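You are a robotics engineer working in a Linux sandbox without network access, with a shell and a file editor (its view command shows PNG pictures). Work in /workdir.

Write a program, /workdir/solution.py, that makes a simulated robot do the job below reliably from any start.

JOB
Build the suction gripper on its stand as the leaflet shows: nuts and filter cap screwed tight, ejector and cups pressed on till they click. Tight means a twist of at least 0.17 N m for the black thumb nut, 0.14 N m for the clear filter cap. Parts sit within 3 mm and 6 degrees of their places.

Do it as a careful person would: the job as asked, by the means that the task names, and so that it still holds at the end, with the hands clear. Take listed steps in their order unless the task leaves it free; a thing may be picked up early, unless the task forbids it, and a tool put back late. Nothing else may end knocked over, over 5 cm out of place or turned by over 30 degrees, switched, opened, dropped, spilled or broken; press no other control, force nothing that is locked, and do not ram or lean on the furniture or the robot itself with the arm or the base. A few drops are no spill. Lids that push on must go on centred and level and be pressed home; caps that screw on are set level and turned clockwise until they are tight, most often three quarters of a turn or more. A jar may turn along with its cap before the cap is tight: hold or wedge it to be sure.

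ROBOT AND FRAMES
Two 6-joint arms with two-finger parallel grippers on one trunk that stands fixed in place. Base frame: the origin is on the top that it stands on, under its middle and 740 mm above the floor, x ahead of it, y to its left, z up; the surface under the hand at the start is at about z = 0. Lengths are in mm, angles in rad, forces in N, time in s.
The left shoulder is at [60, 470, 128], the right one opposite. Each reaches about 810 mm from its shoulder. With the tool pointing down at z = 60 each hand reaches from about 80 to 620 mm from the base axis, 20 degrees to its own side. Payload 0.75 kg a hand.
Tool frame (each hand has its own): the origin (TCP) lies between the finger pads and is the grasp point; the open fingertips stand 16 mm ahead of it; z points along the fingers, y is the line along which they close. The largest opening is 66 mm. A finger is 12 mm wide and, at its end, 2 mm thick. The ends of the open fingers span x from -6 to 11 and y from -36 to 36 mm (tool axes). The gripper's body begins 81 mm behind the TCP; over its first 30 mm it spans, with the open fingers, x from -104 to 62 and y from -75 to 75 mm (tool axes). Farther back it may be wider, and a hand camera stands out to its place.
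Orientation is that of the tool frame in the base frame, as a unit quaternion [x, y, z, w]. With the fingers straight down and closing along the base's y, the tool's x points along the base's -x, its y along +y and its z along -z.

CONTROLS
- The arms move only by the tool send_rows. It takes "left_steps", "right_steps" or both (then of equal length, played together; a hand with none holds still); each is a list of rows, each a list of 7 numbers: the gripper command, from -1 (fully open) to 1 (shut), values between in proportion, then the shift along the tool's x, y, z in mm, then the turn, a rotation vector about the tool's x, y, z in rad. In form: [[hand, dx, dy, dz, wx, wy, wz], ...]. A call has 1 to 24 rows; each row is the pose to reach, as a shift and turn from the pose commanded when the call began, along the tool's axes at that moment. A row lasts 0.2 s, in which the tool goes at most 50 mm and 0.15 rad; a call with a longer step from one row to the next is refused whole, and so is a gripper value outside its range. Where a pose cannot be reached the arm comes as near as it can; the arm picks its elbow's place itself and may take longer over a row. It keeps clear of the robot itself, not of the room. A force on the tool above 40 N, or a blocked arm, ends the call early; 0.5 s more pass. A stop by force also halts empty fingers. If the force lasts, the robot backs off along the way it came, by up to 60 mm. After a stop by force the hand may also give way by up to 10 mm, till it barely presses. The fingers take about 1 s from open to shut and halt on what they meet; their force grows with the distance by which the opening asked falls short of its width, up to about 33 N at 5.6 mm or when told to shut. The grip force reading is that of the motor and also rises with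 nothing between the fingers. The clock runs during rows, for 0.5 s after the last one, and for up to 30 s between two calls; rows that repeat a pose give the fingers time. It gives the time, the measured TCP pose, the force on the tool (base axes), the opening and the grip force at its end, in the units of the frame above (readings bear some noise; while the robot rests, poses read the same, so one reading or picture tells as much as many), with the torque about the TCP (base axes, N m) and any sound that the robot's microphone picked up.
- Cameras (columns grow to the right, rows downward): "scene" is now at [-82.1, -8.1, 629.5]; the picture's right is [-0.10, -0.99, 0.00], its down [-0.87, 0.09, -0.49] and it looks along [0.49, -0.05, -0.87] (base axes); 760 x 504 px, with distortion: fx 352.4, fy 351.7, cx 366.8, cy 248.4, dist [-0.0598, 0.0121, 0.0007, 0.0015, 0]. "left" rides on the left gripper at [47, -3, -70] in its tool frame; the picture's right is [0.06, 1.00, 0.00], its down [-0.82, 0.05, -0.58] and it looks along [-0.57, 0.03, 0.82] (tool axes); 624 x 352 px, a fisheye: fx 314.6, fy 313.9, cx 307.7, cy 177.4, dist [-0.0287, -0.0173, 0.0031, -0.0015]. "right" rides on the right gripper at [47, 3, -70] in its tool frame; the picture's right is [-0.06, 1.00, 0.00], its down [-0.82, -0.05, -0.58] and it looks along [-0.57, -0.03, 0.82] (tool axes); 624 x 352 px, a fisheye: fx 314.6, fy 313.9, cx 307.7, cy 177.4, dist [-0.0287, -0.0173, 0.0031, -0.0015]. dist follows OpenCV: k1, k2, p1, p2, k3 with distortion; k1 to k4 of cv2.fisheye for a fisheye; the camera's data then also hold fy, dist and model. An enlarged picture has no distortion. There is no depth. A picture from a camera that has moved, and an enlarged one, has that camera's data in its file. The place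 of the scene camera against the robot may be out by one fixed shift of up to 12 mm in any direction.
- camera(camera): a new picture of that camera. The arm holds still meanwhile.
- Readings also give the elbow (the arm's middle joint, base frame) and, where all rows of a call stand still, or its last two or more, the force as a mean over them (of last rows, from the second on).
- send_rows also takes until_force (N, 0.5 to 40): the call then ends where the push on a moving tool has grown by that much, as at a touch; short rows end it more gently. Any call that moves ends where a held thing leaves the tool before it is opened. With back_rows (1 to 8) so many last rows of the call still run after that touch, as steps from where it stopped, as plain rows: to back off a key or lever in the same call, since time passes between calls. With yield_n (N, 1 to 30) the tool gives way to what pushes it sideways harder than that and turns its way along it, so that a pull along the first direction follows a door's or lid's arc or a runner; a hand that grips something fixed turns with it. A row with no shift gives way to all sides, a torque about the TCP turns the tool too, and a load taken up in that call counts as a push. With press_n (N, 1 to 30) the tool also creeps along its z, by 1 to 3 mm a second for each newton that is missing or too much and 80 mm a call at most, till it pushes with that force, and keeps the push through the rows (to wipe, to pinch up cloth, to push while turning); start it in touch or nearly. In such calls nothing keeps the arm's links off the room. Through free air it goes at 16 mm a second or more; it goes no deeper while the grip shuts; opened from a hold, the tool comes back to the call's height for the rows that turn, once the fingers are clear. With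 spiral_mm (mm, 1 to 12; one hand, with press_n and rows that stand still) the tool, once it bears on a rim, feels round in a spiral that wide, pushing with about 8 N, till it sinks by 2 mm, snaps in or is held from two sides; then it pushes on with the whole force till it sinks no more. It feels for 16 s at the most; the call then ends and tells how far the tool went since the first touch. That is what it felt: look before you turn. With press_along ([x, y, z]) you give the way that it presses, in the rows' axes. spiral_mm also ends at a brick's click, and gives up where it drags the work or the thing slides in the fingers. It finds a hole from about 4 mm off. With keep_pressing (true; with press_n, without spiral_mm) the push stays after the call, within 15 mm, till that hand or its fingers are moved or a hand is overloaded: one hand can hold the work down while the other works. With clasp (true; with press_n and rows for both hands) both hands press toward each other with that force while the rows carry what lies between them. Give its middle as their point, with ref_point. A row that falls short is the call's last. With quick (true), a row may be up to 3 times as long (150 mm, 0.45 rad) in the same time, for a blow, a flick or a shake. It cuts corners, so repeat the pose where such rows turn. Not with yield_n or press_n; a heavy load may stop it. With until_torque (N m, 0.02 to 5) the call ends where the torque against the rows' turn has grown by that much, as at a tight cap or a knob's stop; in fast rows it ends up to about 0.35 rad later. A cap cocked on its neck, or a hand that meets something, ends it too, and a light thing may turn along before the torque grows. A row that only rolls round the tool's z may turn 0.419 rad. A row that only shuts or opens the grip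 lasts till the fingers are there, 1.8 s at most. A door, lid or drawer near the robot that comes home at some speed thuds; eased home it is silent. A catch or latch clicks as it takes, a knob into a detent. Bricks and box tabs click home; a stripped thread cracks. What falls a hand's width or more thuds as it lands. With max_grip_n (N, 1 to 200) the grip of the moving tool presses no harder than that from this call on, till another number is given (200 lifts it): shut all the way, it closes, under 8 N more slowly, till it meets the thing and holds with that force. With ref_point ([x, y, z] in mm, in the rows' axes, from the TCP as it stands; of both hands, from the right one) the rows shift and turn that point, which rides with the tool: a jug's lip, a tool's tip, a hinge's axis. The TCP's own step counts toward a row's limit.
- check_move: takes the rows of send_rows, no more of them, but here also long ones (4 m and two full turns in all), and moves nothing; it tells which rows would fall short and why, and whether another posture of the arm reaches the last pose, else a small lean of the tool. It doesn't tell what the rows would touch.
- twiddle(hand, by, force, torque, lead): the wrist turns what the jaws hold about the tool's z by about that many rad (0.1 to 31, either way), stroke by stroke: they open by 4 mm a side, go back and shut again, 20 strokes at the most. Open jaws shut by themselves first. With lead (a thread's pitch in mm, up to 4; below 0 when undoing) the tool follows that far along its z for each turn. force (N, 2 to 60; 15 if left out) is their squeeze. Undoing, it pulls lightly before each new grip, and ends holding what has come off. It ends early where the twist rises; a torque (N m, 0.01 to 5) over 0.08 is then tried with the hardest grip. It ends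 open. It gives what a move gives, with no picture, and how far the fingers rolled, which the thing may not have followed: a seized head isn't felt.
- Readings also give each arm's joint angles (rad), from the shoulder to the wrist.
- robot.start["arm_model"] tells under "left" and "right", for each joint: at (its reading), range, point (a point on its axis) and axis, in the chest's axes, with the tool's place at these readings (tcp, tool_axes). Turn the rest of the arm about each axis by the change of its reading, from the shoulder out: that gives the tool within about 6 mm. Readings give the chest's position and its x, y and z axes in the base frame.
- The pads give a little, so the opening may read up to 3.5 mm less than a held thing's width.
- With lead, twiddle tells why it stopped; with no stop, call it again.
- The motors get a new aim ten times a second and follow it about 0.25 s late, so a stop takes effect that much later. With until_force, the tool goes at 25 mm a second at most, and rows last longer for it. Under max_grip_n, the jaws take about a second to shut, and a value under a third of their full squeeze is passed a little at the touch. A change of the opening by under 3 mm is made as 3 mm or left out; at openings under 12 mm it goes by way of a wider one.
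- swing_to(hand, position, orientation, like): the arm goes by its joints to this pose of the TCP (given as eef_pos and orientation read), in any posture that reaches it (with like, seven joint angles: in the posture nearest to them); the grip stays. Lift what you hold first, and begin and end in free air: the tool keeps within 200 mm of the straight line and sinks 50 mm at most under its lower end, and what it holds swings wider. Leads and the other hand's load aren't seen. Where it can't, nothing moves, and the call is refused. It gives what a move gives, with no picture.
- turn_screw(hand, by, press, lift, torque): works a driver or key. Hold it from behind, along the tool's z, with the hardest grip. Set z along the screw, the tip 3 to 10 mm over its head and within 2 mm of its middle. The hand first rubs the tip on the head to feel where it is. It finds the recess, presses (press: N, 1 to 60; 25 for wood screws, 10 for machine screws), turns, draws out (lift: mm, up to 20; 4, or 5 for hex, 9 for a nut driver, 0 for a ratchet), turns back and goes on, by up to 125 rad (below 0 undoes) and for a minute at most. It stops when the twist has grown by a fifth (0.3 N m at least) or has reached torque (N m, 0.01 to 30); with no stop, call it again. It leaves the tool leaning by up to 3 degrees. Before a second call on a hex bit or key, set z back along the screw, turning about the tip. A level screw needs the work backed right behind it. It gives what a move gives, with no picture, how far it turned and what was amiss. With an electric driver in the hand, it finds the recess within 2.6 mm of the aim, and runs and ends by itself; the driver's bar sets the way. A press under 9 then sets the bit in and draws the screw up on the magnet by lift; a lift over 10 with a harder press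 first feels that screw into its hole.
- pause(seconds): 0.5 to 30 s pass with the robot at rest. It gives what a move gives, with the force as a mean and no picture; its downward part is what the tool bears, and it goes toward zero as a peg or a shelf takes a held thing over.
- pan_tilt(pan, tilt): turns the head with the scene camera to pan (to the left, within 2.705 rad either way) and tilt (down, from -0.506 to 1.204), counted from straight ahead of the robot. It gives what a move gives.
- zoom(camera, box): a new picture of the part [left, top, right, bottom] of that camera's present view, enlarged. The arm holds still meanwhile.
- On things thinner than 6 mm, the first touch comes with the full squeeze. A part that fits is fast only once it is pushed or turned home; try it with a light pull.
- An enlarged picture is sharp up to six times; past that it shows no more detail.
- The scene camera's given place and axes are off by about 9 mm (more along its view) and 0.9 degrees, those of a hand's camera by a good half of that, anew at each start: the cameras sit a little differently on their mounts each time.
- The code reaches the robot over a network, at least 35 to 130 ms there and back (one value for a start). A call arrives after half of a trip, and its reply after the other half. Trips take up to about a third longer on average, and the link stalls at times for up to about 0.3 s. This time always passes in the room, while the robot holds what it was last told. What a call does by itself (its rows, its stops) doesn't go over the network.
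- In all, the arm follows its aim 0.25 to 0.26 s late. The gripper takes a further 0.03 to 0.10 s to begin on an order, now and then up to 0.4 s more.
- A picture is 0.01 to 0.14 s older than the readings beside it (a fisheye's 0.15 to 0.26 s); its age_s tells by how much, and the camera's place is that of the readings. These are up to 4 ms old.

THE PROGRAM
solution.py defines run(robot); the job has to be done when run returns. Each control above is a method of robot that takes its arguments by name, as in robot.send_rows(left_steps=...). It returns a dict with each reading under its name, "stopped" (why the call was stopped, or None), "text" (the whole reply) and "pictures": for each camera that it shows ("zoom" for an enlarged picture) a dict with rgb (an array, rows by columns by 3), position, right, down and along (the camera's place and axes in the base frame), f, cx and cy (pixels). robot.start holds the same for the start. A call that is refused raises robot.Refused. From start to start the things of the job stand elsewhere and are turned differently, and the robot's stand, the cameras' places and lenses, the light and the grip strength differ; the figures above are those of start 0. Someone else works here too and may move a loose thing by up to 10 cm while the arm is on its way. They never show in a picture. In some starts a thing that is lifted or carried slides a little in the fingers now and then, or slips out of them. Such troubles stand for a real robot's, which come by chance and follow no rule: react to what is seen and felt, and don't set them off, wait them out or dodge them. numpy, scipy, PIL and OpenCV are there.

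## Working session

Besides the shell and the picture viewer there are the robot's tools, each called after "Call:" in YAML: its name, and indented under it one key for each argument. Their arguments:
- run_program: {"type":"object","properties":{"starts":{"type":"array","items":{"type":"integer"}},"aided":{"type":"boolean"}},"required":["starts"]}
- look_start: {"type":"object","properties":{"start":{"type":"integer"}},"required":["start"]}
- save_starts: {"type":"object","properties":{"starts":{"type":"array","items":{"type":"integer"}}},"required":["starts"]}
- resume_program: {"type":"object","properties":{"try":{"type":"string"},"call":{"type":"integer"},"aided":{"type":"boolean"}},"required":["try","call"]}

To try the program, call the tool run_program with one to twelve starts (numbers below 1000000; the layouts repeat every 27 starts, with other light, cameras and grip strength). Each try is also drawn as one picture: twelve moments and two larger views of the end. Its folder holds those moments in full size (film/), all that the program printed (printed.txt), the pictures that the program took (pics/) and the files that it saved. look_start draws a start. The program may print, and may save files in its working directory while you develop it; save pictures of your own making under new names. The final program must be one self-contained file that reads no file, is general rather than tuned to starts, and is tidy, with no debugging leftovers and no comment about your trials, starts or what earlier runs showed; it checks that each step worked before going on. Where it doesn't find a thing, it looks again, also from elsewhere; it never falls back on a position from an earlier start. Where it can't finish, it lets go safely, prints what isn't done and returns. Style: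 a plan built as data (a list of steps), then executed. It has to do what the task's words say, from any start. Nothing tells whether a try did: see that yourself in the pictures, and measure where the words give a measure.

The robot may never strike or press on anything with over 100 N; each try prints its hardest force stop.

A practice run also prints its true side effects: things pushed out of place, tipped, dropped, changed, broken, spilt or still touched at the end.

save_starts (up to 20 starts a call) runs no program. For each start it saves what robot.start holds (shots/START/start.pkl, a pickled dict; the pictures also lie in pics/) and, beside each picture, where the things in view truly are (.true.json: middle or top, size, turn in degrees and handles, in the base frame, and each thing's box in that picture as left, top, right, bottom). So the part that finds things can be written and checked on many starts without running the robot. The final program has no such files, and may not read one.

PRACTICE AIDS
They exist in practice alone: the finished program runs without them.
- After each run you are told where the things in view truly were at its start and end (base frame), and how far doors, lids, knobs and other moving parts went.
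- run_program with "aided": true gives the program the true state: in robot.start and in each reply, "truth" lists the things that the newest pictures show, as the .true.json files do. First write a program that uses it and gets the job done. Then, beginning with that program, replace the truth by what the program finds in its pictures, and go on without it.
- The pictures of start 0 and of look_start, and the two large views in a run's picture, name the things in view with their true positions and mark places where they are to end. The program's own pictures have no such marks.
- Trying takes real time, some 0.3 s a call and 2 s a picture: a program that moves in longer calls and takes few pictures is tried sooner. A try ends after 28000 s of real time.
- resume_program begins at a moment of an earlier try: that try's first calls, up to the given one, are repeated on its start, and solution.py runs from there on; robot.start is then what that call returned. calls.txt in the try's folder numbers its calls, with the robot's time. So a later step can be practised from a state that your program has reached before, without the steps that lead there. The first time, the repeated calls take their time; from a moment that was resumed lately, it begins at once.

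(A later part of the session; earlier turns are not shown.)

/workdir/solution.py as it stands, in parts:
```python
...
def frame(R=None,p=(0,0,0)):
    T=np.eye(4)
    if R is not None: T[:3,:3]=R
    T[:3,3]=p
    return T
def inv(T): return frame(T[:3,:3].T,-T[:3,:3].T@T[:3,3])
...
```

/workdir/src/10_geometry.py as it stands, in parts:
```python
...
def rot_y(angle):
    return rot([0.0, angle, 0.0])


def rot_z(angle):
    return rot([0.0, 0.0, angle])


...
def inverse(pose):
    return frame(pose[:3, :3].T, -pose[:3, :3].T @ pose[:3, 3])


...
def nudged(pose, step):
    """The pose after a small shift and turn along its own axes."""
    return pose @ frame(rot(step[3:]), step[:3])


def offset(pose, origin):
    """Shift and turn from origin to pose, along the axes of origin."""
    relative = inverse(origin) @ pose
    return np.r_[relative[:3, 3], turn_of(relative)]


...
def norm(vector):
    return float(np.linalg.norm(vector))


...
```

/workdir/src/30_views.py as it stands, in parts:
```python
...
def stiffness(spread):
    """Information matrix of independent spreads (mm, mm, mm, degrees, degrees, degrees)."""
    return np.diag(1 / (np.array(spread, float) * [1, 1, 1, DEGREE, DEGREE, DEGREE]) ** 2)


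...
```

View /tmp/a.png

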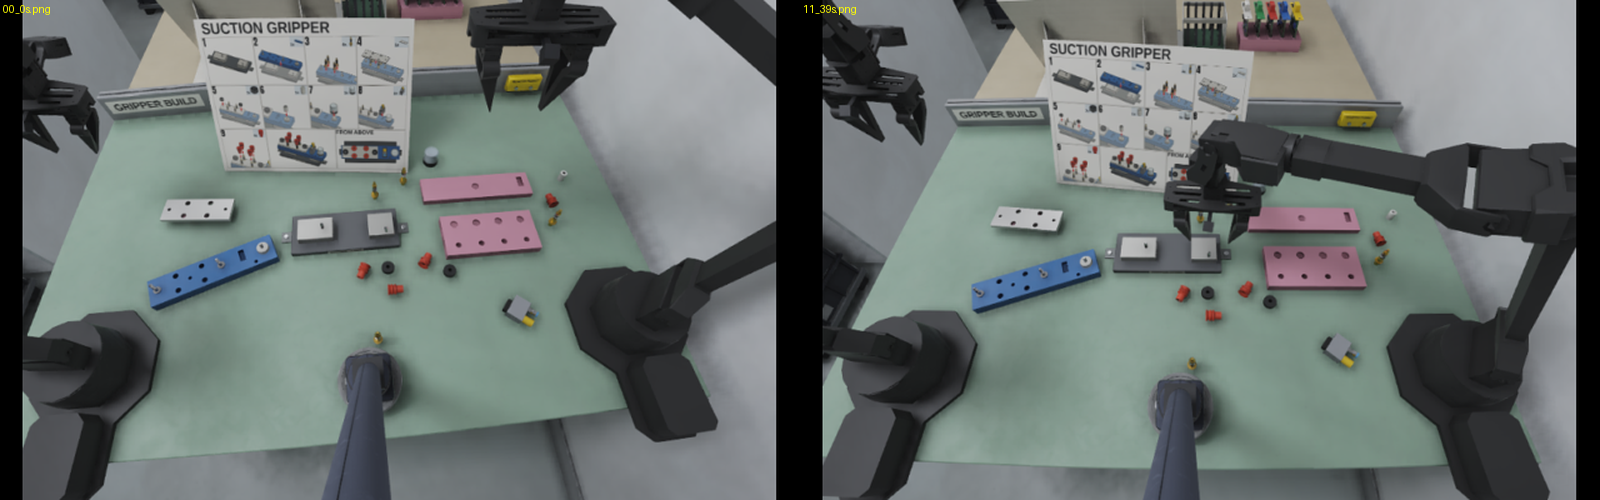

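```bash
cd /workdir; cat runs/011_start0/pics/000_right.json; echo; ls runs/011_start0/pics | tail -4; head -12 runs/011_start0/calls.txt | cut -c1-150; cat > src/40_arm.py <<'EOF'
# ---------------------------------------------------------------- arms

UPPER_ARM, UPPER_ARM_BEND = np.hypot(59.55, 300), np.arctan2(59.55, 300)
FOREARM, WRIST_TO_TCP = 300.0, 199.75
WIDEST = 66.0
SHOULDERS = {"left": np.array([60.0, 470.0, 128.0]), "right": np.array([60.0, -470.0, 128.0])}
READING_SIGNS = {"left": np.array([-1, 1, 1, -1, 1, -1]), "right": np.ones(6)}
JOINTS_LOW = np.array([-2.9, -1.6, 0.3, -2.2, 0.25, -2.9])
JOINTS_HIGH = np.array([2.9, 1.12, 2.8, 2.2, 2.08, 2.9])
LAG_LOW = np.array([-10, -32, -26, -10, -12, -13]) / 1000
LAG_HIGH = np.array([10, 14, 14, 10, 12, 13]) / 1000
SLACK = np.array([19, 42, 35, 16, 14, 18]) / 1000
FINGERS_DOWN = np.diag([-1.0, 1.0, -1.0])


def arm_layout(shoulder, joints):
    """Tool poses, elbows and wrists for rows of joint angles."""
    waist, upper, lower = joints[:, :1], joints[:, 1:2] + UPPER_ARM_BEND, joints[:, 1:2] + joints[:, 2:3]
    outward = np.c_[np.cos(waist), np.sin(waist), 0 * waist]
    elbows = shoulder + UPPER_ARM * (np.sin(upper) * outward + np.cos(upper) * UP)
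    wrists = elbows + FOREARM * (np.sin(lower) * outward + np.cos(lower) * UP)
    turns = Rotation.from_euler("ZY", np.c_[waist, lower - np.pi / 2]) * Rotation.from_euler("XYX", joints[:, 3:])
    poses = np.tile(np.eye(4), (len(joints), 1, 1))
    poses[:, :3, :3] = turns.as_matrix() @ rot_y(np.pi / 2)
    poses[:, :3, 3] = wrists + WRIST_TO_TCP * poses[:, :3, 2]
    return poses, elbows, wrists


def arm_angles(shoulder, poses):
    """Joint angles, elbow up, for rows of tool poses; a pose out of reach gives a straight elbow."""
    x, y, z = (poses[:, :3, 3] - WRIST_TO_TCP * poses[:, :3, 2] - shoulder).T
    span, lean, waist = np.sqrt(x * x + y * y + z * z), np.arctan2(np.hypot(x, y), z), np.arctan2(y, x)
    upper, lower = (np.arccos(np.clip((a * a + span * span - b * b) / (2 * a * span), -1, 1))
                    for a, b in ((UPPER_ARM, FOREARM), (FOREARM, UPPER_ARM)))
    forearm = Rotation.from_euler("ZY", np.c_[waist, lean + lower - np.pi / 2]).as_matrix()
    m = forearm.transpose(0, 2, 1) @ poses[:, :3, :3] @ rot_y(-np.pi / 2)
    return np.c_[waist, lean - upper - UPPER_ARM_BEND, upper + lower + UPPER_ARM_BEND,
                 np.arctan2(m[:, 1, 0], -m[:, 2, 0]), np.arccos(np.clip(m[:, 0, 0], -1, 1)),
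                 np.arctan2(m[:, 0, 1], m[:, 0, 2])]


def in_range(joints):
    return ((joints > JOINTS_LOW) & (joints < JOINTS_HIGH)).all(-1)


class Arm:
    """One arm: its readings, its commanded joints, and what the cameras have taught about its errors."""

    def __init__(self, robot, name):
        self.robot, self.name, self.shoulder = robot, name, SHOULDERS[name]
        self.read(robot.start)
        self.aim, self.grip = self.joints, -1.0
        self.lens = robot.start["pictures"][name]
        self.stated_mount = inverse(self.stated(self.joints)) @ camera_pose(self.lens)
        self.mount = self.stated_mount
        self.errors = np.zeros(14)
        self.doubt = np.diag(np.array([0.035, 0.015, 0.015, 0.06, 0.06, 0.06, 0.003, 0.003,
                                       1.0, 1.0, 1.0, 0.008, 0.008, 0.008]) ** 2)
        self.fix = np.eye(4)
        self.part, self.hold = None, None

    def read(self, reply):
        joints = np.delete(reply[self.name + "_joint angles"], 2) * READING_SIGNS[self.name]
        self.read_pose(frame(self.stated(joints)[:3, :3], reply[self.name + "_eef_pos"]))
        self.opening = reply[self.name + "_grip_width"]

    def read_pose(self, pose):
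        self.joints = arm_angles(self.shoulder, pose[None])[0]

    def stated(self, joints):
        """The tool pose as the robot states it."""
        return arm_layout(self.shoulder, joints[None])[0][0]

    @staticmethod
    def bending(joints, errors):
        """True minus read joint angles: fixed offsets, and a sag that grows with the reach."""
        reach = np.sin(joints[:, 1:2] + UPPER_ARM_BEND) + np.sin(joints[:, 1:2] + joints[:, 2:3]) - 1.4
        return errors[:6] + reach * np.r_[0, errors[6:8], 0, 0, 0]

    def layout(self, joints, errors=None):
        """True tool poses, elbows and wrists for rows of read joint angles."""
        errors = self.errors if errors is None else errors
        poses, elbows, wrists = arm_layout(self.shoulder, joints + self.bending(joints, errors))
        return self.fix @ poses @ nudged(np.eye(4), errors[8:]), elbows, wrists

    def pose(self, joints=None):
        return self.layout((self.joints if joints is None else joints)[None])[0][0]

    def solve(self, poses):
        """The joint readings at which the tool truly stands at these poses."""
        flanges = inverse(self.fix) @ np.reshape(poses, (-1, 4, 4)) @ inverse(nudged(np.eye(4), self.errors[8:]))
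        joints = arm_angles(self.shoulder, flanges)
        return (joints - self.bending(joints, self.errors)).reshape(np.shape(poses)[:-2] + (6,))

    def camera_doubt(self):
        """How the camera's pose depends on the errors, and its covariance along its own axes."""
        nudges = self.errors + 1e-5 * np.eye(len(self.errors))
        camera = self.pose() @ self.mount
        slopes = np.array([offset(self.layout(self.joints[None], e)[0][0] @ self.mount, camera) for e in nudges]).T
        slopes /= 1e-5
        play = 3.0 if self.part else 1.0
        return slopes, slopes @ self.doubt @ slopes.T + np.linalg.inv(stiffness([0.7] * 3 + [0.2] * 3)) * play

    def learn(self, camera, information):
        """Take in where a picture has shown the camera to be."""
        self.fix = np.eye(4)
        slopes, spread = self.camera_doubt()
        gain = self.doubt @ slopes.T @ np.linalg.inv(spread)
        if self.part is None:
            self.errors = self.errors + gain @ offset(camera, self.pose() @ self.mount)
            self.doubt = self.doubt - gain @ (spread - np.linalg.inv(information)) @ gain.T
        self.fix = camera @ inverse(self.pose() @ self.mount)

    def call(self, control, **arguments):
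        reply = getattr(self.robot, control)(**arguments)
        self.read(reply)
        return reply

    def follow(self, path, **options):
        """Command these joint angles row by row. Returns the last reply."""
        for first in range(0, len(path), 24):
            stretch = np.array(path[first:first + 24])
            origin = self.stated(self.aim)
            rows = [[self.grip, *offset(pose, origin).tolist()] for pose in arm_layout(self.shoulder, stretch)[0]]
            reply = self.call("send_rows", **{self.name + "_steps": rows}, **options)
            self.aim = self.joints + np.clip(stretch[-1] - self.joints, LAG_LOW, LAG_HIGH)
            if reply["stopped"]:
                self.aim = self.joints
                break
        return reply

    def sweep(self, corners, pace):
        """Rows along straight stretches in joint space that ease in and out; pace is in mm a row."""
        corners = np.array([self.aim, *corners])
        fine = np.vstack([np.linspace(a, b, 40, endpoint=False) for a, b in zip(corners, corners[1:])] + [corners[-1]])
        poses = arm_layout(self.shoulder, fine)[0]
        turns = Rotation.from_matrix(poses[1:, :3, :3] @ poses[:-1, :3, :3].transpose(0, 2, 1)).magnitude()
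        lengths = np.max([np.linalg.norm(np.diff(poses[:, :3, 3], axis=0), axis=1) / pace, turns / 0.14], 0)
        way = np.r_[0, np.cumsum(lengths + 1e-9)]
        count = int(way[-1]) + 2
        steps = np.minimum(np.minimum(np.arange(count) + 1, np.arange(count, 0, -1)) / 2, 1)
        marks = np.cumsum(steps) / steps.sum() * way[-1]
        return list(np.array([np.interp(marks, way, column) for column in fine.T]).T)

    def line(self, start, end):
        """Joint angles along a straight line between two true poses."""
        move = gap(end, start)
        shares = np.linspace(0, 1, int(norm(move[:3]) / 15) + 2)[1:]
        return self.solve([frame(rot(move[3:] * s) @ start[:3, :3], start[:3, 3] + move[:3] * s) for s in shares])

    def set_opening(self, width, **options):
        self.grip = float(np.clip(1 - 2 * width / WIDEST, -1, 1))
        return self.follow([self.aim] * 2, **options)
EOF
cat >> src/30_views.py <<'EOF'


def camera_pose(picture):
    axes = np.c_[picture["right"], picture["down"], picture["along"]]
    return frame(Rotation.from_matrix(axes).as_matrix(), picture["position"])
EOF
cat > src/dev.py <<'EOF'
# ---- development harness
import pickle as _pickle, time as _time, traceback as _tb
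cv2.setNumThreads(1)
np.set_printoptions(linewidth=220, suppress=True, precision=2)
class Recorder:
    def __init__(s, robot):
        s._r = robot; s.start = robot.start; s.Refused = robot.Refused; s.n = 0; s.t = 0
        s._f = open('rec.pkl', 'wb'); _pickle.dump(robot.start, s._f)
    def __getattr__(s, name):
        def call(**kw):
            s.n += 1
            r = getattr(s._r, name)(**kw); s.t = r.get('time', s.t)
            d = dict(r); d['pictures'] = {k: {a: b for a, b in v.items() if a != 'rgb'} for k, v in r['pictures'].items()}
            _pickle.dump((s.n, name, kw, d), s._f); s._f.flush()
            if r.get('stopped'): note('STOPPED', name, r['stopped'])
            return r
        return call
_DEV = {}
def note(*a):
    if 'log' not in _DEV: _DEV['log'] = open('log.txt', 'w')
    R = _DEV.get('robot')
    print('[%d %.0fs c%.0f]' % (R.n, R.t, _time.process_time()) if R else '', *[('%.2f' % x if isinstance(x, float) else x) for x in a], file=_DEV['log'], flush=True)
def show(*a, **k): pass
def deg6(g): return np.asarray(g) * [1, 1, 1, 57.3, 57.3, 57.3]
_run = run
def run(robot):
    _DEV['robot'] = R = Recorder(robot)
    try: _run(R)
    except Exception: note(_tb.format_exc()); raise
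EOF
cat > exp/e9.py <<'EOF'
def run(robot):
    arms={n:Arm(robot,n) for n in SHOULDERS}
    for a,y in((arms['left'],430),(arms['right'],-400)):
        p=a.pose(); up=frame(p[:3,:3],[p[0,3],p[1,3],max(p[2,3],250)])
        a.follow(a.sweep([a.solve(up),a.solve(frame(FINGERS_DOWN,(380,y,250)))],40)+[a.solve(frame(FINGERS_DOWN,(380,y,250)))]); a.set_opening(66)
    robot.pan_tilt(pan=0,tilt=1.15); robot.camera(camera='scene'); robot.zoom(camera='scene',box=[0,0,760,504])
    for r in range(4):
        for c in range(4): robot.zoom(camera='scene',box=[40+c*150,40+r*103,40+c*150+230,40+r*103+153])
    for a,P in((arms['left'],[(250,250,130,0),(250,120,140,-60),(250,60,140,-120)]),(arms['right'],[(250,-300,130,0),(250,-120,140,60),(230,-60,130,120)])):
        for x,y,z,w in P:
            q=a.solve(frame(rot_z(w*DEGREE)@FINGERS_DOWN,(x,y,z))); a.follow(a.sweep([q],40)+[q]*2)
            robot.zoom(camera=a.name,box=[60,0,564,352]); robot.zoom(camera=a.name,box=[132,0,492,352])
        q=a.solve(frame(FINGERS_DOWN,(380,430 if a.name=='left' else -400,250))); a.follow(a.sweep([q],40))
EOF
cat src/[0-4]*.py exp/e9.py src/dev.py > solution.py; python - <<'EOF'
exec(open('/workdir/tools/lib.py').read())
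S=pickle.load(open('/workdir/shots/0/start.pkl','rb'))
class R: start=S
for n in SHOULDERS:
    a=Arm(R,n); print(a.joints,S[n+'_joint angles'],a.pose()[:3,3],a.mount.round(3)[:3].tolist()); q=a.solve(frame(FINGERS_DOWN,(380,430 if n=='left' else -400,250))); print(q,len(a.sweep([q],40)))
for s in range(14):
    S=pickle.load(open(f'/workdir/shots/{s}/start.pkl','rb')); print(S['left_eef_pos'],S['right_eef_pos'],S['left_grip_width'],end=' | ')
EOF
```

```text
{"position": [235.4, -210.8, 389.4], "right": [0.0581, 0.9982, -0.0156], "down": [0.8233, -0.0391, 0.5663], "along": [0.5646, -0.0457, -0.8241], "f": 314.6, "cx": 307.7, "cy": 177.4, "fy": 313.9, "dist": [-0.0287, -0.0173, 0.0031, -0.0015], "model": "fisheye", "age_s": 0.161}
018_zoom.json
018_zoom.png
021_zoom.json
021_zoom.png
1 2.8 s send_rows
2 3.5 s swing_to
3 4.3 s swing_to
4 5.4 s pan_tilt
5 5.5 s zoom
6 7.2 s pan_tilt
7 7.2 s zoom
8 9.5 s pan_tilt
9 9.6 s zoom
10 11.3 s pan_tilt
11 13.8 s send_rows
12 16.8 s send_rows
[-0.01 -0.07  1.74  0.    1.49 -0.01] [0.005, -0.066, 0.0, 1.737, -0.002, 1.491, 0.005] [394.2 468.3 201.8] [[0.058, -0.816, -0.575, 46.742], [0.998, 0.048, 0.033, -2.96], [0.0, -0.576, 0.817, -70.268]]
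[-0.12 -0.12  1.64 -0.    1.63 -0.12] 3
[ 0.86 -0.01  1.28  0.    1.9   0.85] [0.855, -0.012, 0.0, 1.278, 0.0, 1.895, 0.852] [ 281.8 -214.9  319.3] [[-0.061, -0.816, -0.575, 47.28], [0.998, -0.05, -0.035, 3.219], [0.0, -0.576, 0.817, -69.556]]
[ 0.22 -0.1   1.62  0.    1.63  0.22] 7
[394.2, 468.3, 201.8] [281.8, -214.9, 319.3] 66.0 | [349.7, 40.9, 222.2] [402.2, -295.7, 224.5] 66.0 | [342.3, 84.2, 222.4] [326.8, -260.4, 265.3] 66.0 | [287.6, 7.6, 221.9] [341.7, -356.5, 306.9] 66.0 | [394.5, 471.3, 202.0] [287.4, -305.4, 339.0] 65.9 | [396.7, 467.9, 302.5] [329.7, -348.2, 310.5] 66.0 | [287.4, 12.4, 221.8] [283.5, -308.2, 316.2] 66.0 | [320.1, 148.7, 245.0] [305.6, -177.7, 270.1] 66.0 | [287.1, 23.9, 222.4] [405.1, -302.3, 224.3] 65.9 | [321.4, 146.4, 223.7] [354.0, -219.9, 224.8] 66.0 | [287.1, 7.4, 222.3] [277.9, -352.9, 249.0] 66.1 | [313.4, 164.4, 248.3] [340.5, -86.9, 222.6] 66.1 | [347.5, 60.5, 222.1] [433.0, -333.8, 224.2] 66.0 | [394.7, 470.1, 202.2] [279.6, -312.2, 314.8] 66.0 | 
```

```bash
cd /workdir; ls; ls src exp tools runs; wc -l src/*.py exp/e9.py tools/*.py; cat src/00_head.py src/10_geometry.py src/20_solids.py
```

```text
exp
pics
runs
shots
solution.py
src
start0
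tools
exp:
base0.py
e1.py
e2.py
e3.py
e4.py
e5.py
e6.py
e7.py
e8.py
e9.py

runs:
001_start0
003_start0
004_start0
004_start4
004_start5
005_start0
005_start4
006_start0
007_start0
008_start0
009_start0
010_start0
011_start0
011_start4
011_start9
012_start0

src:
00_head.py
10_geometry.py
20_solids.py
25_drawings.py
30_views.py
40_arm.py
dev.py
kin0.py

tools:
a1.py
a2.py
a3.py
c1.pkl
c1.py
c2.py
lib.py
m1.py
m2.pkl
m2.py
m3.py
m4.py
m5.py
m6.py
m7.py
m8.py
m9.py
measure.py
mont.py
   15 src/00_head.py
   88 src/10_geometry.py
  177 src/20_solids.py
   48 src/25_drawings.py
  153 src/30_views.py
  153 src/40_arm.py
   29 src/dev.py
   42 src/kin0.py
   13 exp/e9.py
   15 tools/a1.py
    7 tools/a2.py
    6 tools/a3.py
   35 tools/c1.py
   18 tools/c2.py
   32 tools/lib.py
   32 tools/m1.py
   41 tools/m2.py
   53 tools/m3.py
   19 tools/m4.py
   47 tools/m5.py
   19 tools/m6.py
   27 tools/m7.py
   18 tools/m8.py
   13 tools/m9.py
   52 tools/measure.py
   11 tools/mont.py
 1163 total
"""Builds the suction gripper on its stand, as its leaflet shows.

The head camera surveys the bench and the hand cameras correct the arms' readings. Each part is found by fitting
its drawing to the pictures, stood up if it lies, measured in the fingers, lined up by sight and then pushed or
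screwed home. PLAN, at the end, lists the steps; each is checked before the next one begins.
"""
import itertools

import cv2
import numpy as np
from scipy.linalg import block_diag
from scipy.spatial import ConvexHull
from scipy.spatial.transform import Rotation

DEGREE = np.pi / 180
# ---------------------------------------------------------------- rigid motions

UP = np.array([0.0, 0.0, 1.0])


def rot(vector):
    return cv2.Rodrigues(np.asarray(vector, float))[0]


def rot_x(angle):
    return rot([angle, 0.0, 0.0])


def rot_y(angle):
    return rot([0.0, angle, 0.0])


def rot_z(angle):
    return rot([0.0, 0.0, angle])


def turn_of(matrix):
    return Rotation.from_matrix(matrix[:3, :3]).as_rotvec()


def frame(turn=None, place=(0.0, 0.0, 0.0)):
    pose = np.eye(4)
    if turn is not None:
        pose[:3, :3] = turn
    pose[:3, 3] = place
    return pose


def shift(x=0.0, y=0.0, z=0.0):
    return frame(None, (x, y, z))


def inverse(pose):
    return frame(pose[:3, :3].T, -pose[:3, :3].T @ pose[:3, 3])


def apply(pose, points):
    return np.asarray(points, float) @ pose[:3, :3].T + pose[:3, 3]


def nudged(pose, step):
    """The pose after a small shift and turn along its own axes."""
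    return pose @ frame(rot(step[3:]), step[:3])


def offset(pose, origin):
    """Shift and turn from origin to pose, along the axes of origin."""
    relative = inverse(origin) @ pose
    return np.r_[relative[:3, 3], turn_of(relative)]


def gap(pose, origin):
    """Shift and turn from origin to pose, along the base's axes."""
    return np.r_[pose[:3, 3] - origin[:3, 3], turn_of(pose[:3, :3] @ origin[:3, :3].T)]


def unit(vectors):
    vectors = np.asarray(vectors, float)
    return vectors / np.maximum(np.linalg.norm(vectors, axis=-1, keepdims=True), 1e-9)


def norm(vector):
    return float(np.linalg.norm(vector))


def wrap(angle):
    return (angle + np.pi) % (2 * np.pi) - np.pi


def angle_between(a, b):
    return float(np.arccos(np.clip(unit(a) @ unit(b), -1, 1)))


def swing(a, b):
    """The shortest turn that takes direction a to direction b."""
    axis = np.cross(a, b)
    if norm(axis) < 1e-9:
        axis = np.cross(a, [0.6, 0.8, 0.01])
    return rot(unit(axis) * angle_between(a, b))


def heading(vector):
    return float(np.arctan2(vector[1], vector[0]))
# ---------------------------------------------------------------- solids and their edges

PAINTS = ("plain", "red", "yellow", "blue", "pink", "dark", "light", "grey")


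class Prism:
    """A convex solid, given by its corners."""

    def __init__(self, corners, paint="plain"):
        self.paint = PAINTS.index(paint)
        self.corners = np.array(corners, float)
        hull = ConvexHull(self.corners)
        planes = hull.equations
        self.planes = planes[np.unique(planes.round(3), axis=0, return_index=True)[1]]
        self.lines = []
        for face, neighbours in enumerate(hull.neighbors):
            for other in neighbours[neighbours > face]:
                if planes[face, :3] @ planes[other, :3] < 0.97:
                    a, b = np.intersect1d(hull.simplices[face], hull.simplices[other])
                    self.lines.append((self.corners[a], self.corners[b], planes[face], planes[other]))

    def edges(self, eye, step):
        for a, b, one, other in self.lines:
            facing = [plane[:3] @ eye + plane[3] > 0 for plane in (one, other)]
            if any(facing):
                yield line_edge(a, b, unit(one[:3] + other[:3]), step, 0 if all(facing) else self.paint)

    def hides(self, points, rays):
        height = points @ self.planes[:, :3].T + self.planes[:, 3]
        rate = rays @ self.planes[:, :3].T
        cut = -height / np.where(np.abs(rate) < 1e-9, 1e-9, rate)
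        enter = np.where(rate <= -1e-9, cut, 0).max(1)
        return np.maximum(enter, 0) < np.where(rate > -1e-9, cut, 1).min(1)

    def distance(self, points):
        return (points @ self.planes[:, :3].T + self.planes[:, 3]).max(1)

    def skin(self, step):
        low, high = self.corners.min(0), self.corners.max(0)
        axes = [np.linspace(a, b, int((b - a) / step) + 2) for a, b in zip(low, high)]
        grid = np.stack(np.meshgrid(*axes), -1).reshape(-1, 3)
        return np.vstack([grid[np.abs(self.distance(grid) + 0.1 * step) < 0.11 * step], self.corners])


def block(x, y, z, paint="plain"):
    return Prism([(a, b, c) for a in x for b in y for c in z], paint)


class Lathe:
    """A solid of revolution about an upright axis; its outline is a rising list of (radius, height)."""

    def __init__(self, outline, paint="plain", at=(0.0, 0.0), drawn=True):
        self.paint, self.drawn = PAINTS.index(paint), drawn
        self.outline = np.array(outline, float)
        self.at = np.r_[at, 0.0]
        low, high = self.outline[:-1], self.outline[1:]
        rising = high[:, 1] - low[:, 1] > 1e-3
        self.low, self.high = low[rising], high[rising]
        self.slope = (self.high[:, 0] - self.low[:, 0]) / (self.high[:, 1] - self.low[:, 1])
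        along = unit(high - low)
        self.normals = np.vstack([[0, -1], np.c_[along[:, 1], -along[:, 0]], [0, 1]])

    def edges(self, eye, step):
        if not self.drawn:
            return
        eye = eye - self.at
        for (radius, z), below, above in zip(self.outline, self.normals, self.normals[1:]):
            if below @ above < 0.9:
                points, tangents, radial = circle(radius, z, step)
                sight = eye - points
                facing = [(radial * sight).sum(1) * n[0] + sight[:, 2] * n[1] > 0 for n in (below, above)]
                out = unit(below + above)
                seen = facing[0] | facing[1]
                paint = np.where(facing[0] & facing[1], 0, self.paint)
                yield points[seen] + self.at, tangents[seen], (radial * out[0] + UP * out[1])[seen], paint[seen]
        away, bearing = max(np.hypot(eye[0], eye[1]), 1e-6), heading(eye)
        for low, high, slope in zip(self.low, self.high, self.slope):
            cosine = (low[0] + slope * (eye[2] - low[1])) / away
            if abs(cosine) < 1:
                for side in (-1, 1):
                    angle = bearing + side * np.arccos(cosine)
                    radial = np.array([np.cos(angle), np.sin(angle), 0.0])
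                    a, b = (self.at + radial * r + UP * z for r, z in (low, high))
                    yield line_edge(a, b, unit(radial - UP * slope), step, self.paint)

    def hides(self, points, rays):
        points = points - self.at
        climb = np.where(np.abs(rays[:, 2:]) < 1e-6, 1e-6, rays[:, 2:])
        a, b = (self.low[:, 1] - points[:, 2:]) / climb, (self.high[:, 1] - points[:, 2:]) / climb
        first, last = np.maximum(np.minimum(a, b), 0), np.minimum(np.maximum(a, b), 1)
        radius, growth = self.low[:, 0] + self.slope * (points[:, 2:] - self.low[:, 1]), self.slope * climb
        square = (rays[:, :2] ** 2).sum(1)[:, None] - growth ** 2
        linear = (rays[:, :2] * points[:, :2]).sum(1)[:, None] - radius * growth
        fixed = (points[:, :2] ** 2).sum(1)[:, None] - radius ** 2
        nearest = np.clip(-linear / np.maximum(square, 1e-9), first, last)
        least = np.min([square * t * t + 2 * linear * t + fixed for t in (first, last, nearest)], 0)
        return ((least < 0) & (first < last)).any(1)

    def skin(self, step):
        rings = []
        closed = np.vstack([[0.5, self.outline[0, 1]], self.outline, [0.5, self.outline[-1, 1]]])
        for a, b in zip(closed, closed[1:]):
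            for share in np.linspace(0, 1, int(norm(b - a) / step) + 1, endpoint=False):
                rings.append(circle(*(a + share * (b - a)), step)[0])
        return np.vstack(rings) + self.at


class Opening:
    """The rim of a round hole or a square pocket in a level face."""

    def __init__(self, at, size, paint="plain", facing=1):
        self.at, self.size, self.paint, self.facing = np.array(at, float), size, PAINTS.index(paint), facing

    def edges(self, eye, step):
        if (eye[2] - self.at[2]) * self.facing < 0.15 * norm(eye - self.at):
            return
        lift = UP * self.facing * 0.3
        if np.isscalar(self.size):
            points, tangents, radial = circle(self.size, 0.0, step / 1.5)
            yield points + self.at, tangents, unit(lift - radial), np.full(len(points), self.paint)
        else:
            corners = np.array([[1, 1, 0], [-1, 1, 0], [-1, -1, 0], [1, -1, 0]]) * np.r_[self.size, 0]
            for a, b in zip(corners, np.roll(corners, -1, 0)):
                yield line_edge(a + self.at, b + self.at, unit(lift - unit(a + b)), step, self.paint)


def circle(radius, z, step):
    angles = np.linspace(0, 2 * np.pi, max(8, int(2 * np.pi * radius / step)), endpoint=False)
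    radial = np.c_[np.cos(angles), np.sin(angles), np.zeros(len(angles))]
    return radial * radius + UP * z, np.c_[-radial[:, 1], radial[:, 0], radial[:, 2]], radial


def line_edge(a, b, out, step, paint):
    count = max(1, int(norm(b - a) / step))
    shares = (np.arange(count)[:, None] + 0.5) / count
    return a + shares * (b - a), np.tile(unit(b - a), (count, 1)), np.tile(out, (count, 1)), np.full(count, paint)


class Shape:
    """A rigid thing made of solids and openings."""

    def __init__(self, *pieces, spacing=5.0):
        self.pieces = pieces
        self.solids = [piece for piece in pieces if not isinstance(piece, Opening)]
        self.skin = np.vstack([solid.skin(spacing) for solid in self.solids])
        self.low, self.high = self.skin.min(0), self.skin.max(0)
        self.middle = (self.low + self.high) / 2
        self.radius = float(np.linalg.norm(self.skin - self.middle, axis=1).max())

    def edges(self, eye, step):
        """Points, tangents, outward directions and paints of the edges that face the eye."""
        found = [edge for piece in self.pieces for edge in piece.edges(eye, step)]
        return [np.concatenate(column) for column in zip(*found)]

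    def hides(self, points, eye):
        rays = eye - points
        share = np.clip(((self.middle - points) * rays).sum(1) / (rays ** 2).sum(1), 0, 1)
        near = np.linalg.norm(points + share[:, None] * rays - self.middle, axis=1) < self.radius + 1
        hidden = np.zeros(len(points), bool)
        if near.any():
            hidden[near] = np.any([solid.hides(points[near], rays[near]) for solid in self.solids], 0)
        return hidden


class Body:
    """A shape at a pose."""

    def __init__(self, shape, pose):
        self.shape, self.pose = shape, pose

    @property
    def middle(self):
        return apply(self.pose, self.shape.middle)

    @property
    def skin(self):
        return apply(self.pose, self.shape.skin)
```

```bash
cd /workdir; cat src/25_drawings.py src/30_views.py
```

```text
# ---------------------------------------------------------------- drawings (mm; z is up as built)

PIN_PLACES = ((-43.0, 0.0), (81.0, -20.0))
STUD_PLACES = ((-104.0, 0.0), (18.0, 0.0))
PLUNGER_PLACES = ((-68.0, 16.0), (-18.0, 16.0), (-68.0, -16.0), (-18.0, -16.0))
BOSS_PLACE, POCKET_PLACE = (101.0, 0.0), (59.0, 5.0)
STAND_TOP = 28.0

STAND = Shape(
    block((-108, 107), (-45, 45), (0, 10.6), "grey"),
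    block((-93, -23), (-24, 24), (10.6, 27), "light"),
    block((47, 97), (-27, 24), (10.6, 27), "light"),
    block((-130.6, 130.2), (-13, 13), (0, 2.3), "grey"),
    *[Lathe([(3, 27), (3, 40.2), (1.3, 43)], at=place) for place in PIN_PLACES], spacing=12)
MANIFOLD = Shape(
    block((-121, 121), (-28, 28), (0, 20), "blue"),
    Lathe([(12, 20), (12, 27), (11, 28), (3, 28), (3, 37.5), (1.6, 40)], at=BOSS_PLACE),
    *[Lathe([(7, 20), (7, 23), (3, 23), (3, 44), (2, 46)], at=place) for place in STUD_PLACES],
    *[Opening((*place, 20), 5.35) for place in PLUNGER_PLACES],
    *[Opening((*place, 20), 3.5) for place in PIN_PLACES],
    Opening((*POCKET_PLACE, 20), (5.4, 12.4)), spacing=8)
KEEPER = Shape(
    block((-74, 74), (-26, 26), (0, 8), "light"),
    *[Opening((x, y, 8), 5.5) for x in (-25, 25) for y in (-16, 16)],
    *[Opening((x, 0, 8), 3.5) for x in (-61, 61)], spacing=8)
KEEPER_REST = Shape(block((-60, 60), (-17, 17), (0, 12), "pink"), spacing=12)
LONG_TRAY = Shape(
    block((-120, 120), (-30, 30), (0, 14), "pink"),
    Opening((-2, 0, 14), 8.0), Opening((100, 5, 14), (6.0, 13.0)), spacing=12)
WIDE_TRAY = Shape(
    block((-95, 95), (-45, 45), (0, 18), "pink"),
    *[Opening((x, y, 18), radius) for x in (-69, -23, 23, 69) for y, radius in ((24, 8.0), (-24, 5.7))], spacing=12)
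PLUNGER = Shape(
    Lathe([(4.2, 0), (5, 1), (5, 12), (8, 12), (8, 15), (5, 15), (5, 29)], "yellow"),
    Lathe([(4.8, 29), (4.8, 42)]),
    Lathe([(5, 42), (5, 44.5), (3, 46), (3, 52.7), (1.6, 55)], "yellow"))
NUT = Shape(Lathe([(7, 0), (7, 5), (11.7, 5), (11.7, 15)], "dark"),
            Opening((0, 0, 15), 4.0), Opening((0, 0, 0), 4.0, facing=-1))
FILTER = Shape(Lathe([(7, 0), (7, 22)], "light"), Opening((0, 0, 22), 3.5), Opening((0, 0, 0), 3.5, facing=-1))
CAP = Shape(Lathe([(16.2, 0), (16.2, 12)], "dark"), Lathe([(15.3, 12), (15.3, 36)]),
            Opening((0, 0, 0), 12.5, facing=-1))
CUP = Shape(Lathe([(7, 0), (7, 11), (10.5, 14), (8.1, 17), (10.5, 20), (8.1, 22.5), (11, 27)], "red"),
            Opening((0, 0, 0), 3.2, facing=-1))
EJECTOR = Shape(
    block((-9, 9), (-20, 20), (8, 37), "grey"), block((-5, 5), (-7, 17), (0, 8), "dark"),
    Lathe([(6.9, 37), (6.9, 55.5)], "yellow", at=(0, 9.7)),
    Lathe([(5.2, 37), (5.2, 44), (4.3, 44), (4.3, 53)], at=(0, -10.7)),
    Lathe([(4.6, 53), (4.6, 56)], "blue", at=(0, -10.7)))
# ---------------------------------------------------------------- pictures and model fitting


class View:
    """An enlarged (pinhole) picture, with the pose of its camera in the base frame."""

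    def __init__(self, picture, pose, balance=(1.0, 1.0, 1.0), covers=()):
        self.rgb = picture["rgb"].astype(np.float32) * np.float32(balance)
        self.f, self.centre = picture["f"], np.array([picture["cx"], picture["cy"]])
        self.size = np.array(self.rgb.shape[1::-1])
        self.pose, self.covers = pose, list(covers)
        self.tone = cv2.GaussianBlur(np.sqrt(self.rgb + 4), (0, 0), 0.8)
        self.maps = {}

    def project(self, points):
        local = apply(inverse(self.pose), points)
        return local[..., :2] / np.maximum(local[..., 2:], 1e-3) * self.f + self.centre

    def rays(self, pixels):
        flat = (np.asarray(pixels, float) - self.centre) / self.f
        return np.concatenate([flat, np.ones_like(flat[..., :1])], -1) @ self.pose[:3, :3].T

    def on_level(self, pixels, z):
        rays = self.rays(pixels)
        return self.pose[:3, 3] + rays * (z - self.pose[2, 3]) / np.minimum(rays[..., 2:], -1e-3)

    def scale(self, point):
        """Pixels per mm at this point."""
        return self.f / max(apply(inverse(self.pose), point)[2], 20.0)

    def holds(self, pixels, margin=3):
        return ((pixels > margin) & (pixels < self.size - 1 - margin)).all(-1)

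    def paint(self, name):
        """How much each pixel looks like this paint, from 0 to 1."""
        if name not in self.maps:
            r, g, b = cv2.split(np.log(cv2.GaussianBlur(self.rgb, (0, 0), 1.0) + 6))
            brightness = (r + g + b) / 3
            level = np.log(BENCH_GREY)
            measure = {
                "red": lambda: np.minimum((r - g - 0.62) / 0.3, (r - b - 0.55) / 0.3),
                "yellow": lambda: np.minimum.reduce([(g - b - 0.36) / 0.3, (r - b - 0.4) / 0.3, (0.62 - r + g) / 0.2]),
                "blue": lambda: (b - r - 0.42) / 0.3,
                "pink": lambda: np.minimum.reduce([(r - g - 0.14) / 0.2, (b - g + 0.04) / 0.1, (0.75 - r + g) / 0.2]),
                "dark": lambda: np.minimum((level - 0.55 - brightness) / 0.4, (0.16 - np.abs(g - r)) / 0.16 + 0.2),
                "light": lambda: np.minimum.reduce([(brightness - level + 0.45) / 0.3, (0.08 - g + (r + b) / 2) / 0.08,
                                                    (0.17 - np.abs(r - g)) / 0.1]),
                "bench": lambda: np.minimum((g - (r + b) / 2 - 0.07) / 0.08, (g - r - 0.05) / 0.08),
            }[name]()
            self.maps[name] = np.clip(measure + 0.5, 0, 1)
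        return self.maps[name]

    def edges(self, body, others=(), step=6.0):
        """The body's edges that this view should show: local points, pixels, outward normals, paints."""
        eye = self.pose[:3, 3]
        local_eye = apply(inverse(body.pose), eye)
        spacing = max(step / self.scale(body.middle), body.shape.radius / 90)
        points, tangents, outs, paints = body.shape.edges(local_eye, spacing)
        world = apply(body.pose, points)
        pixels = self.project(world)
        keep = np.flatnonzero(self.holds(pixels))
        keep = keep[~body.shape.hides((points + 0.25 * outs)[keep], local_eye)]
        lifted = apply(body.pose, points + 0.25 * outs)
        for other in (*others, *self.covers):
            if other is not body and len(keep):
                back = inverse(other.pose)
                keep = keep[~other.shape.hides(apply(back, lifted[keep]), apply(back, eye))]
        along = self.project(world[keep] + 0.1 * tangents[keep] @ body.pose[:3, :3].T) - pixels[keep]
        normals = unit(along[:, ::-1] * [1, -1])
        outward = ((self.project(lifted[keep]) - pixels[keep]) * normals).sum(1)
        return points[keep], pixels[keep], normals * np.where(outward < 0, -1, 1)[:, None], paints[keep]

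    def sample(self, image, pixels):
        pixels = pixels.astype(np.float32)
        return cv2.remap(image, pixels[..., 0], pixels[..., 1], cv2.INTER_LINEAR, borderMode=cv2.BORDER_REPLICATE)

    def steps_across(self, pixels, normals, reach):
        """The three clearest steps in tone along each normal: their offsets and strengths."""
        offsets = np.arange(-reach - 2, reach + 3.0)
        line = pixels[:, None] + offsets[:, None] * normals[:, None]
        aside = (normals[:, ::-1] * [1, -1])[:, None] * 1.3
        tones = sum(self.sample(self.tone, line + k * aside) for k in (-1, 0, 1)) / 3
        slope = np.linalg.norm(tones[:, 2:] - tones[:, :-2], axis=2) / 2
        before, middle, after = slope[:, :-2], slope[:, 1:-1], slope[:, 2:]
        peaks = np.where((middle >= before) & (middle > after), middle, 0)
        place = offsets[2:-2] + 0.5 * (before - after) / np.minimum(before - 2 * middle + after, -1e-6)
        best = np.argsort(-peaks, 1)[:, :3]
        strength = np.take_along_axis(peaks, best, 1)
        strength[(strength < FAINTEST_EDGE) | (strength < 0.25 * strength[:, :1])] = 0
        return np.take_along_axis(place, best, 1), strength


BENCH_GREY = 140.0
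FAINTEST_EDGE = 0.09


def stiffness(spread):
    """Information matrix of independent spreads (mm, mm, mm, degrees, degrees, degrees)."""
    return np.diag(1 / (np.array(spread, float) * [1, 1, 1, DEGREE, DEGREE, DEGREE]) ** 2)


def fit(views, bodies, free, others=(), reaches=(10, 5, 3)):
    """Move the free bodies and views until the bodies' edges lie on the edges in the pictures.

    free maps a body or view to the information matrix, along its own axes, that ties it to its present pose.
    Returns the share of each body's edges that were matched, and the joint information matrix.
    """
    movers = list(free)
    anchors = [mover.pose.copy() for mover in movers]
    prior = block_diag(*free.values())
    information, matched = prior, {}
    for reach in reaches:
        marks = []
        for view in views:
            for body in bodies:
                points, pixels, normals, _ = view.edges(body, (*bodies, *others))
                if len(points):
                    places, strengths = view.steps_across(pixels, normals, reach)
                    levels = (pixels * normals).sum(1)[:, None] + places
                    marks.append((view, body, points, normals, levels, strengths))
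        for width in np.geomspace(reach * 1.3, max(reach * 0.45, 1.4), 5):
            information = prior.copy()
            pull = prior @ np.concatenate([offset(m.pose, a) for m, a in zip(movers, anchors)])
            matched = {body: np.zeros(2) for body in bodies}
            for view, body, points, normals, levels, strengths in marks:
                relative = inverse(view.pose) @ body.pose
                local = apply(relative, points)
                flat = local[:, :2] / local[:, 2:]
                misses = ((flat * view.f + view.centre) * normals).sum(1)[:, None] - levels
                trust = np.clip(1 - (misses / width) ** 2, 0, 1) ** 2 * np.minimum(strengths / 0.35, 1)
                pick = trust.argmax(1)[:, None]
                miss, weight = (np.take_along_axis(v, pick, 1)[:, 0] for v in (misses, trust))
                matched[body] += ((weight > 0) & (np.abs(miss) < 1.2)).sum(), len(points)
                slope = np.c_[normals, -(normals * flat).sum(1)] * view.f / local[:, 2:]
                rows = np.zeros((len(points), 6 * len(movers)))
                if body in free:
                    own, k = slope @ relative[:3, :3], 6 * movers.index(body)
                    rows[:, k:k + 6] = np.c_[own, np.cross(points, own)]
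                if view in free:
                    k = 6 * movers.index(view)
                    rows[:, k:k + 6] = -np.c_[slope, np.cross(local, slope)]
                weight = weight / (0.35 * width) ** 2 * min(1, 80 / max(weight.sum(), 1))
                information += rows.T @ (rows * weight[:, None])
                pull += rows.T @ (miss * weight)
            step = -np.linalg.solve(information, pull)
            for k, mover in enumerate(movers):
                mover.pose = nudged(mover.pose, step[6 * k:6 * k + 6])
    return {body: hits / max(total, 12) for body, (hits, total) in matched.items()}, information


def camera_pose(picture):
    axes = np.c_[picture["right"], picture["down"], picture["along"]]
    return frame(Rotation.from_matrix(axes).as_matrix(), picture["position"])
```

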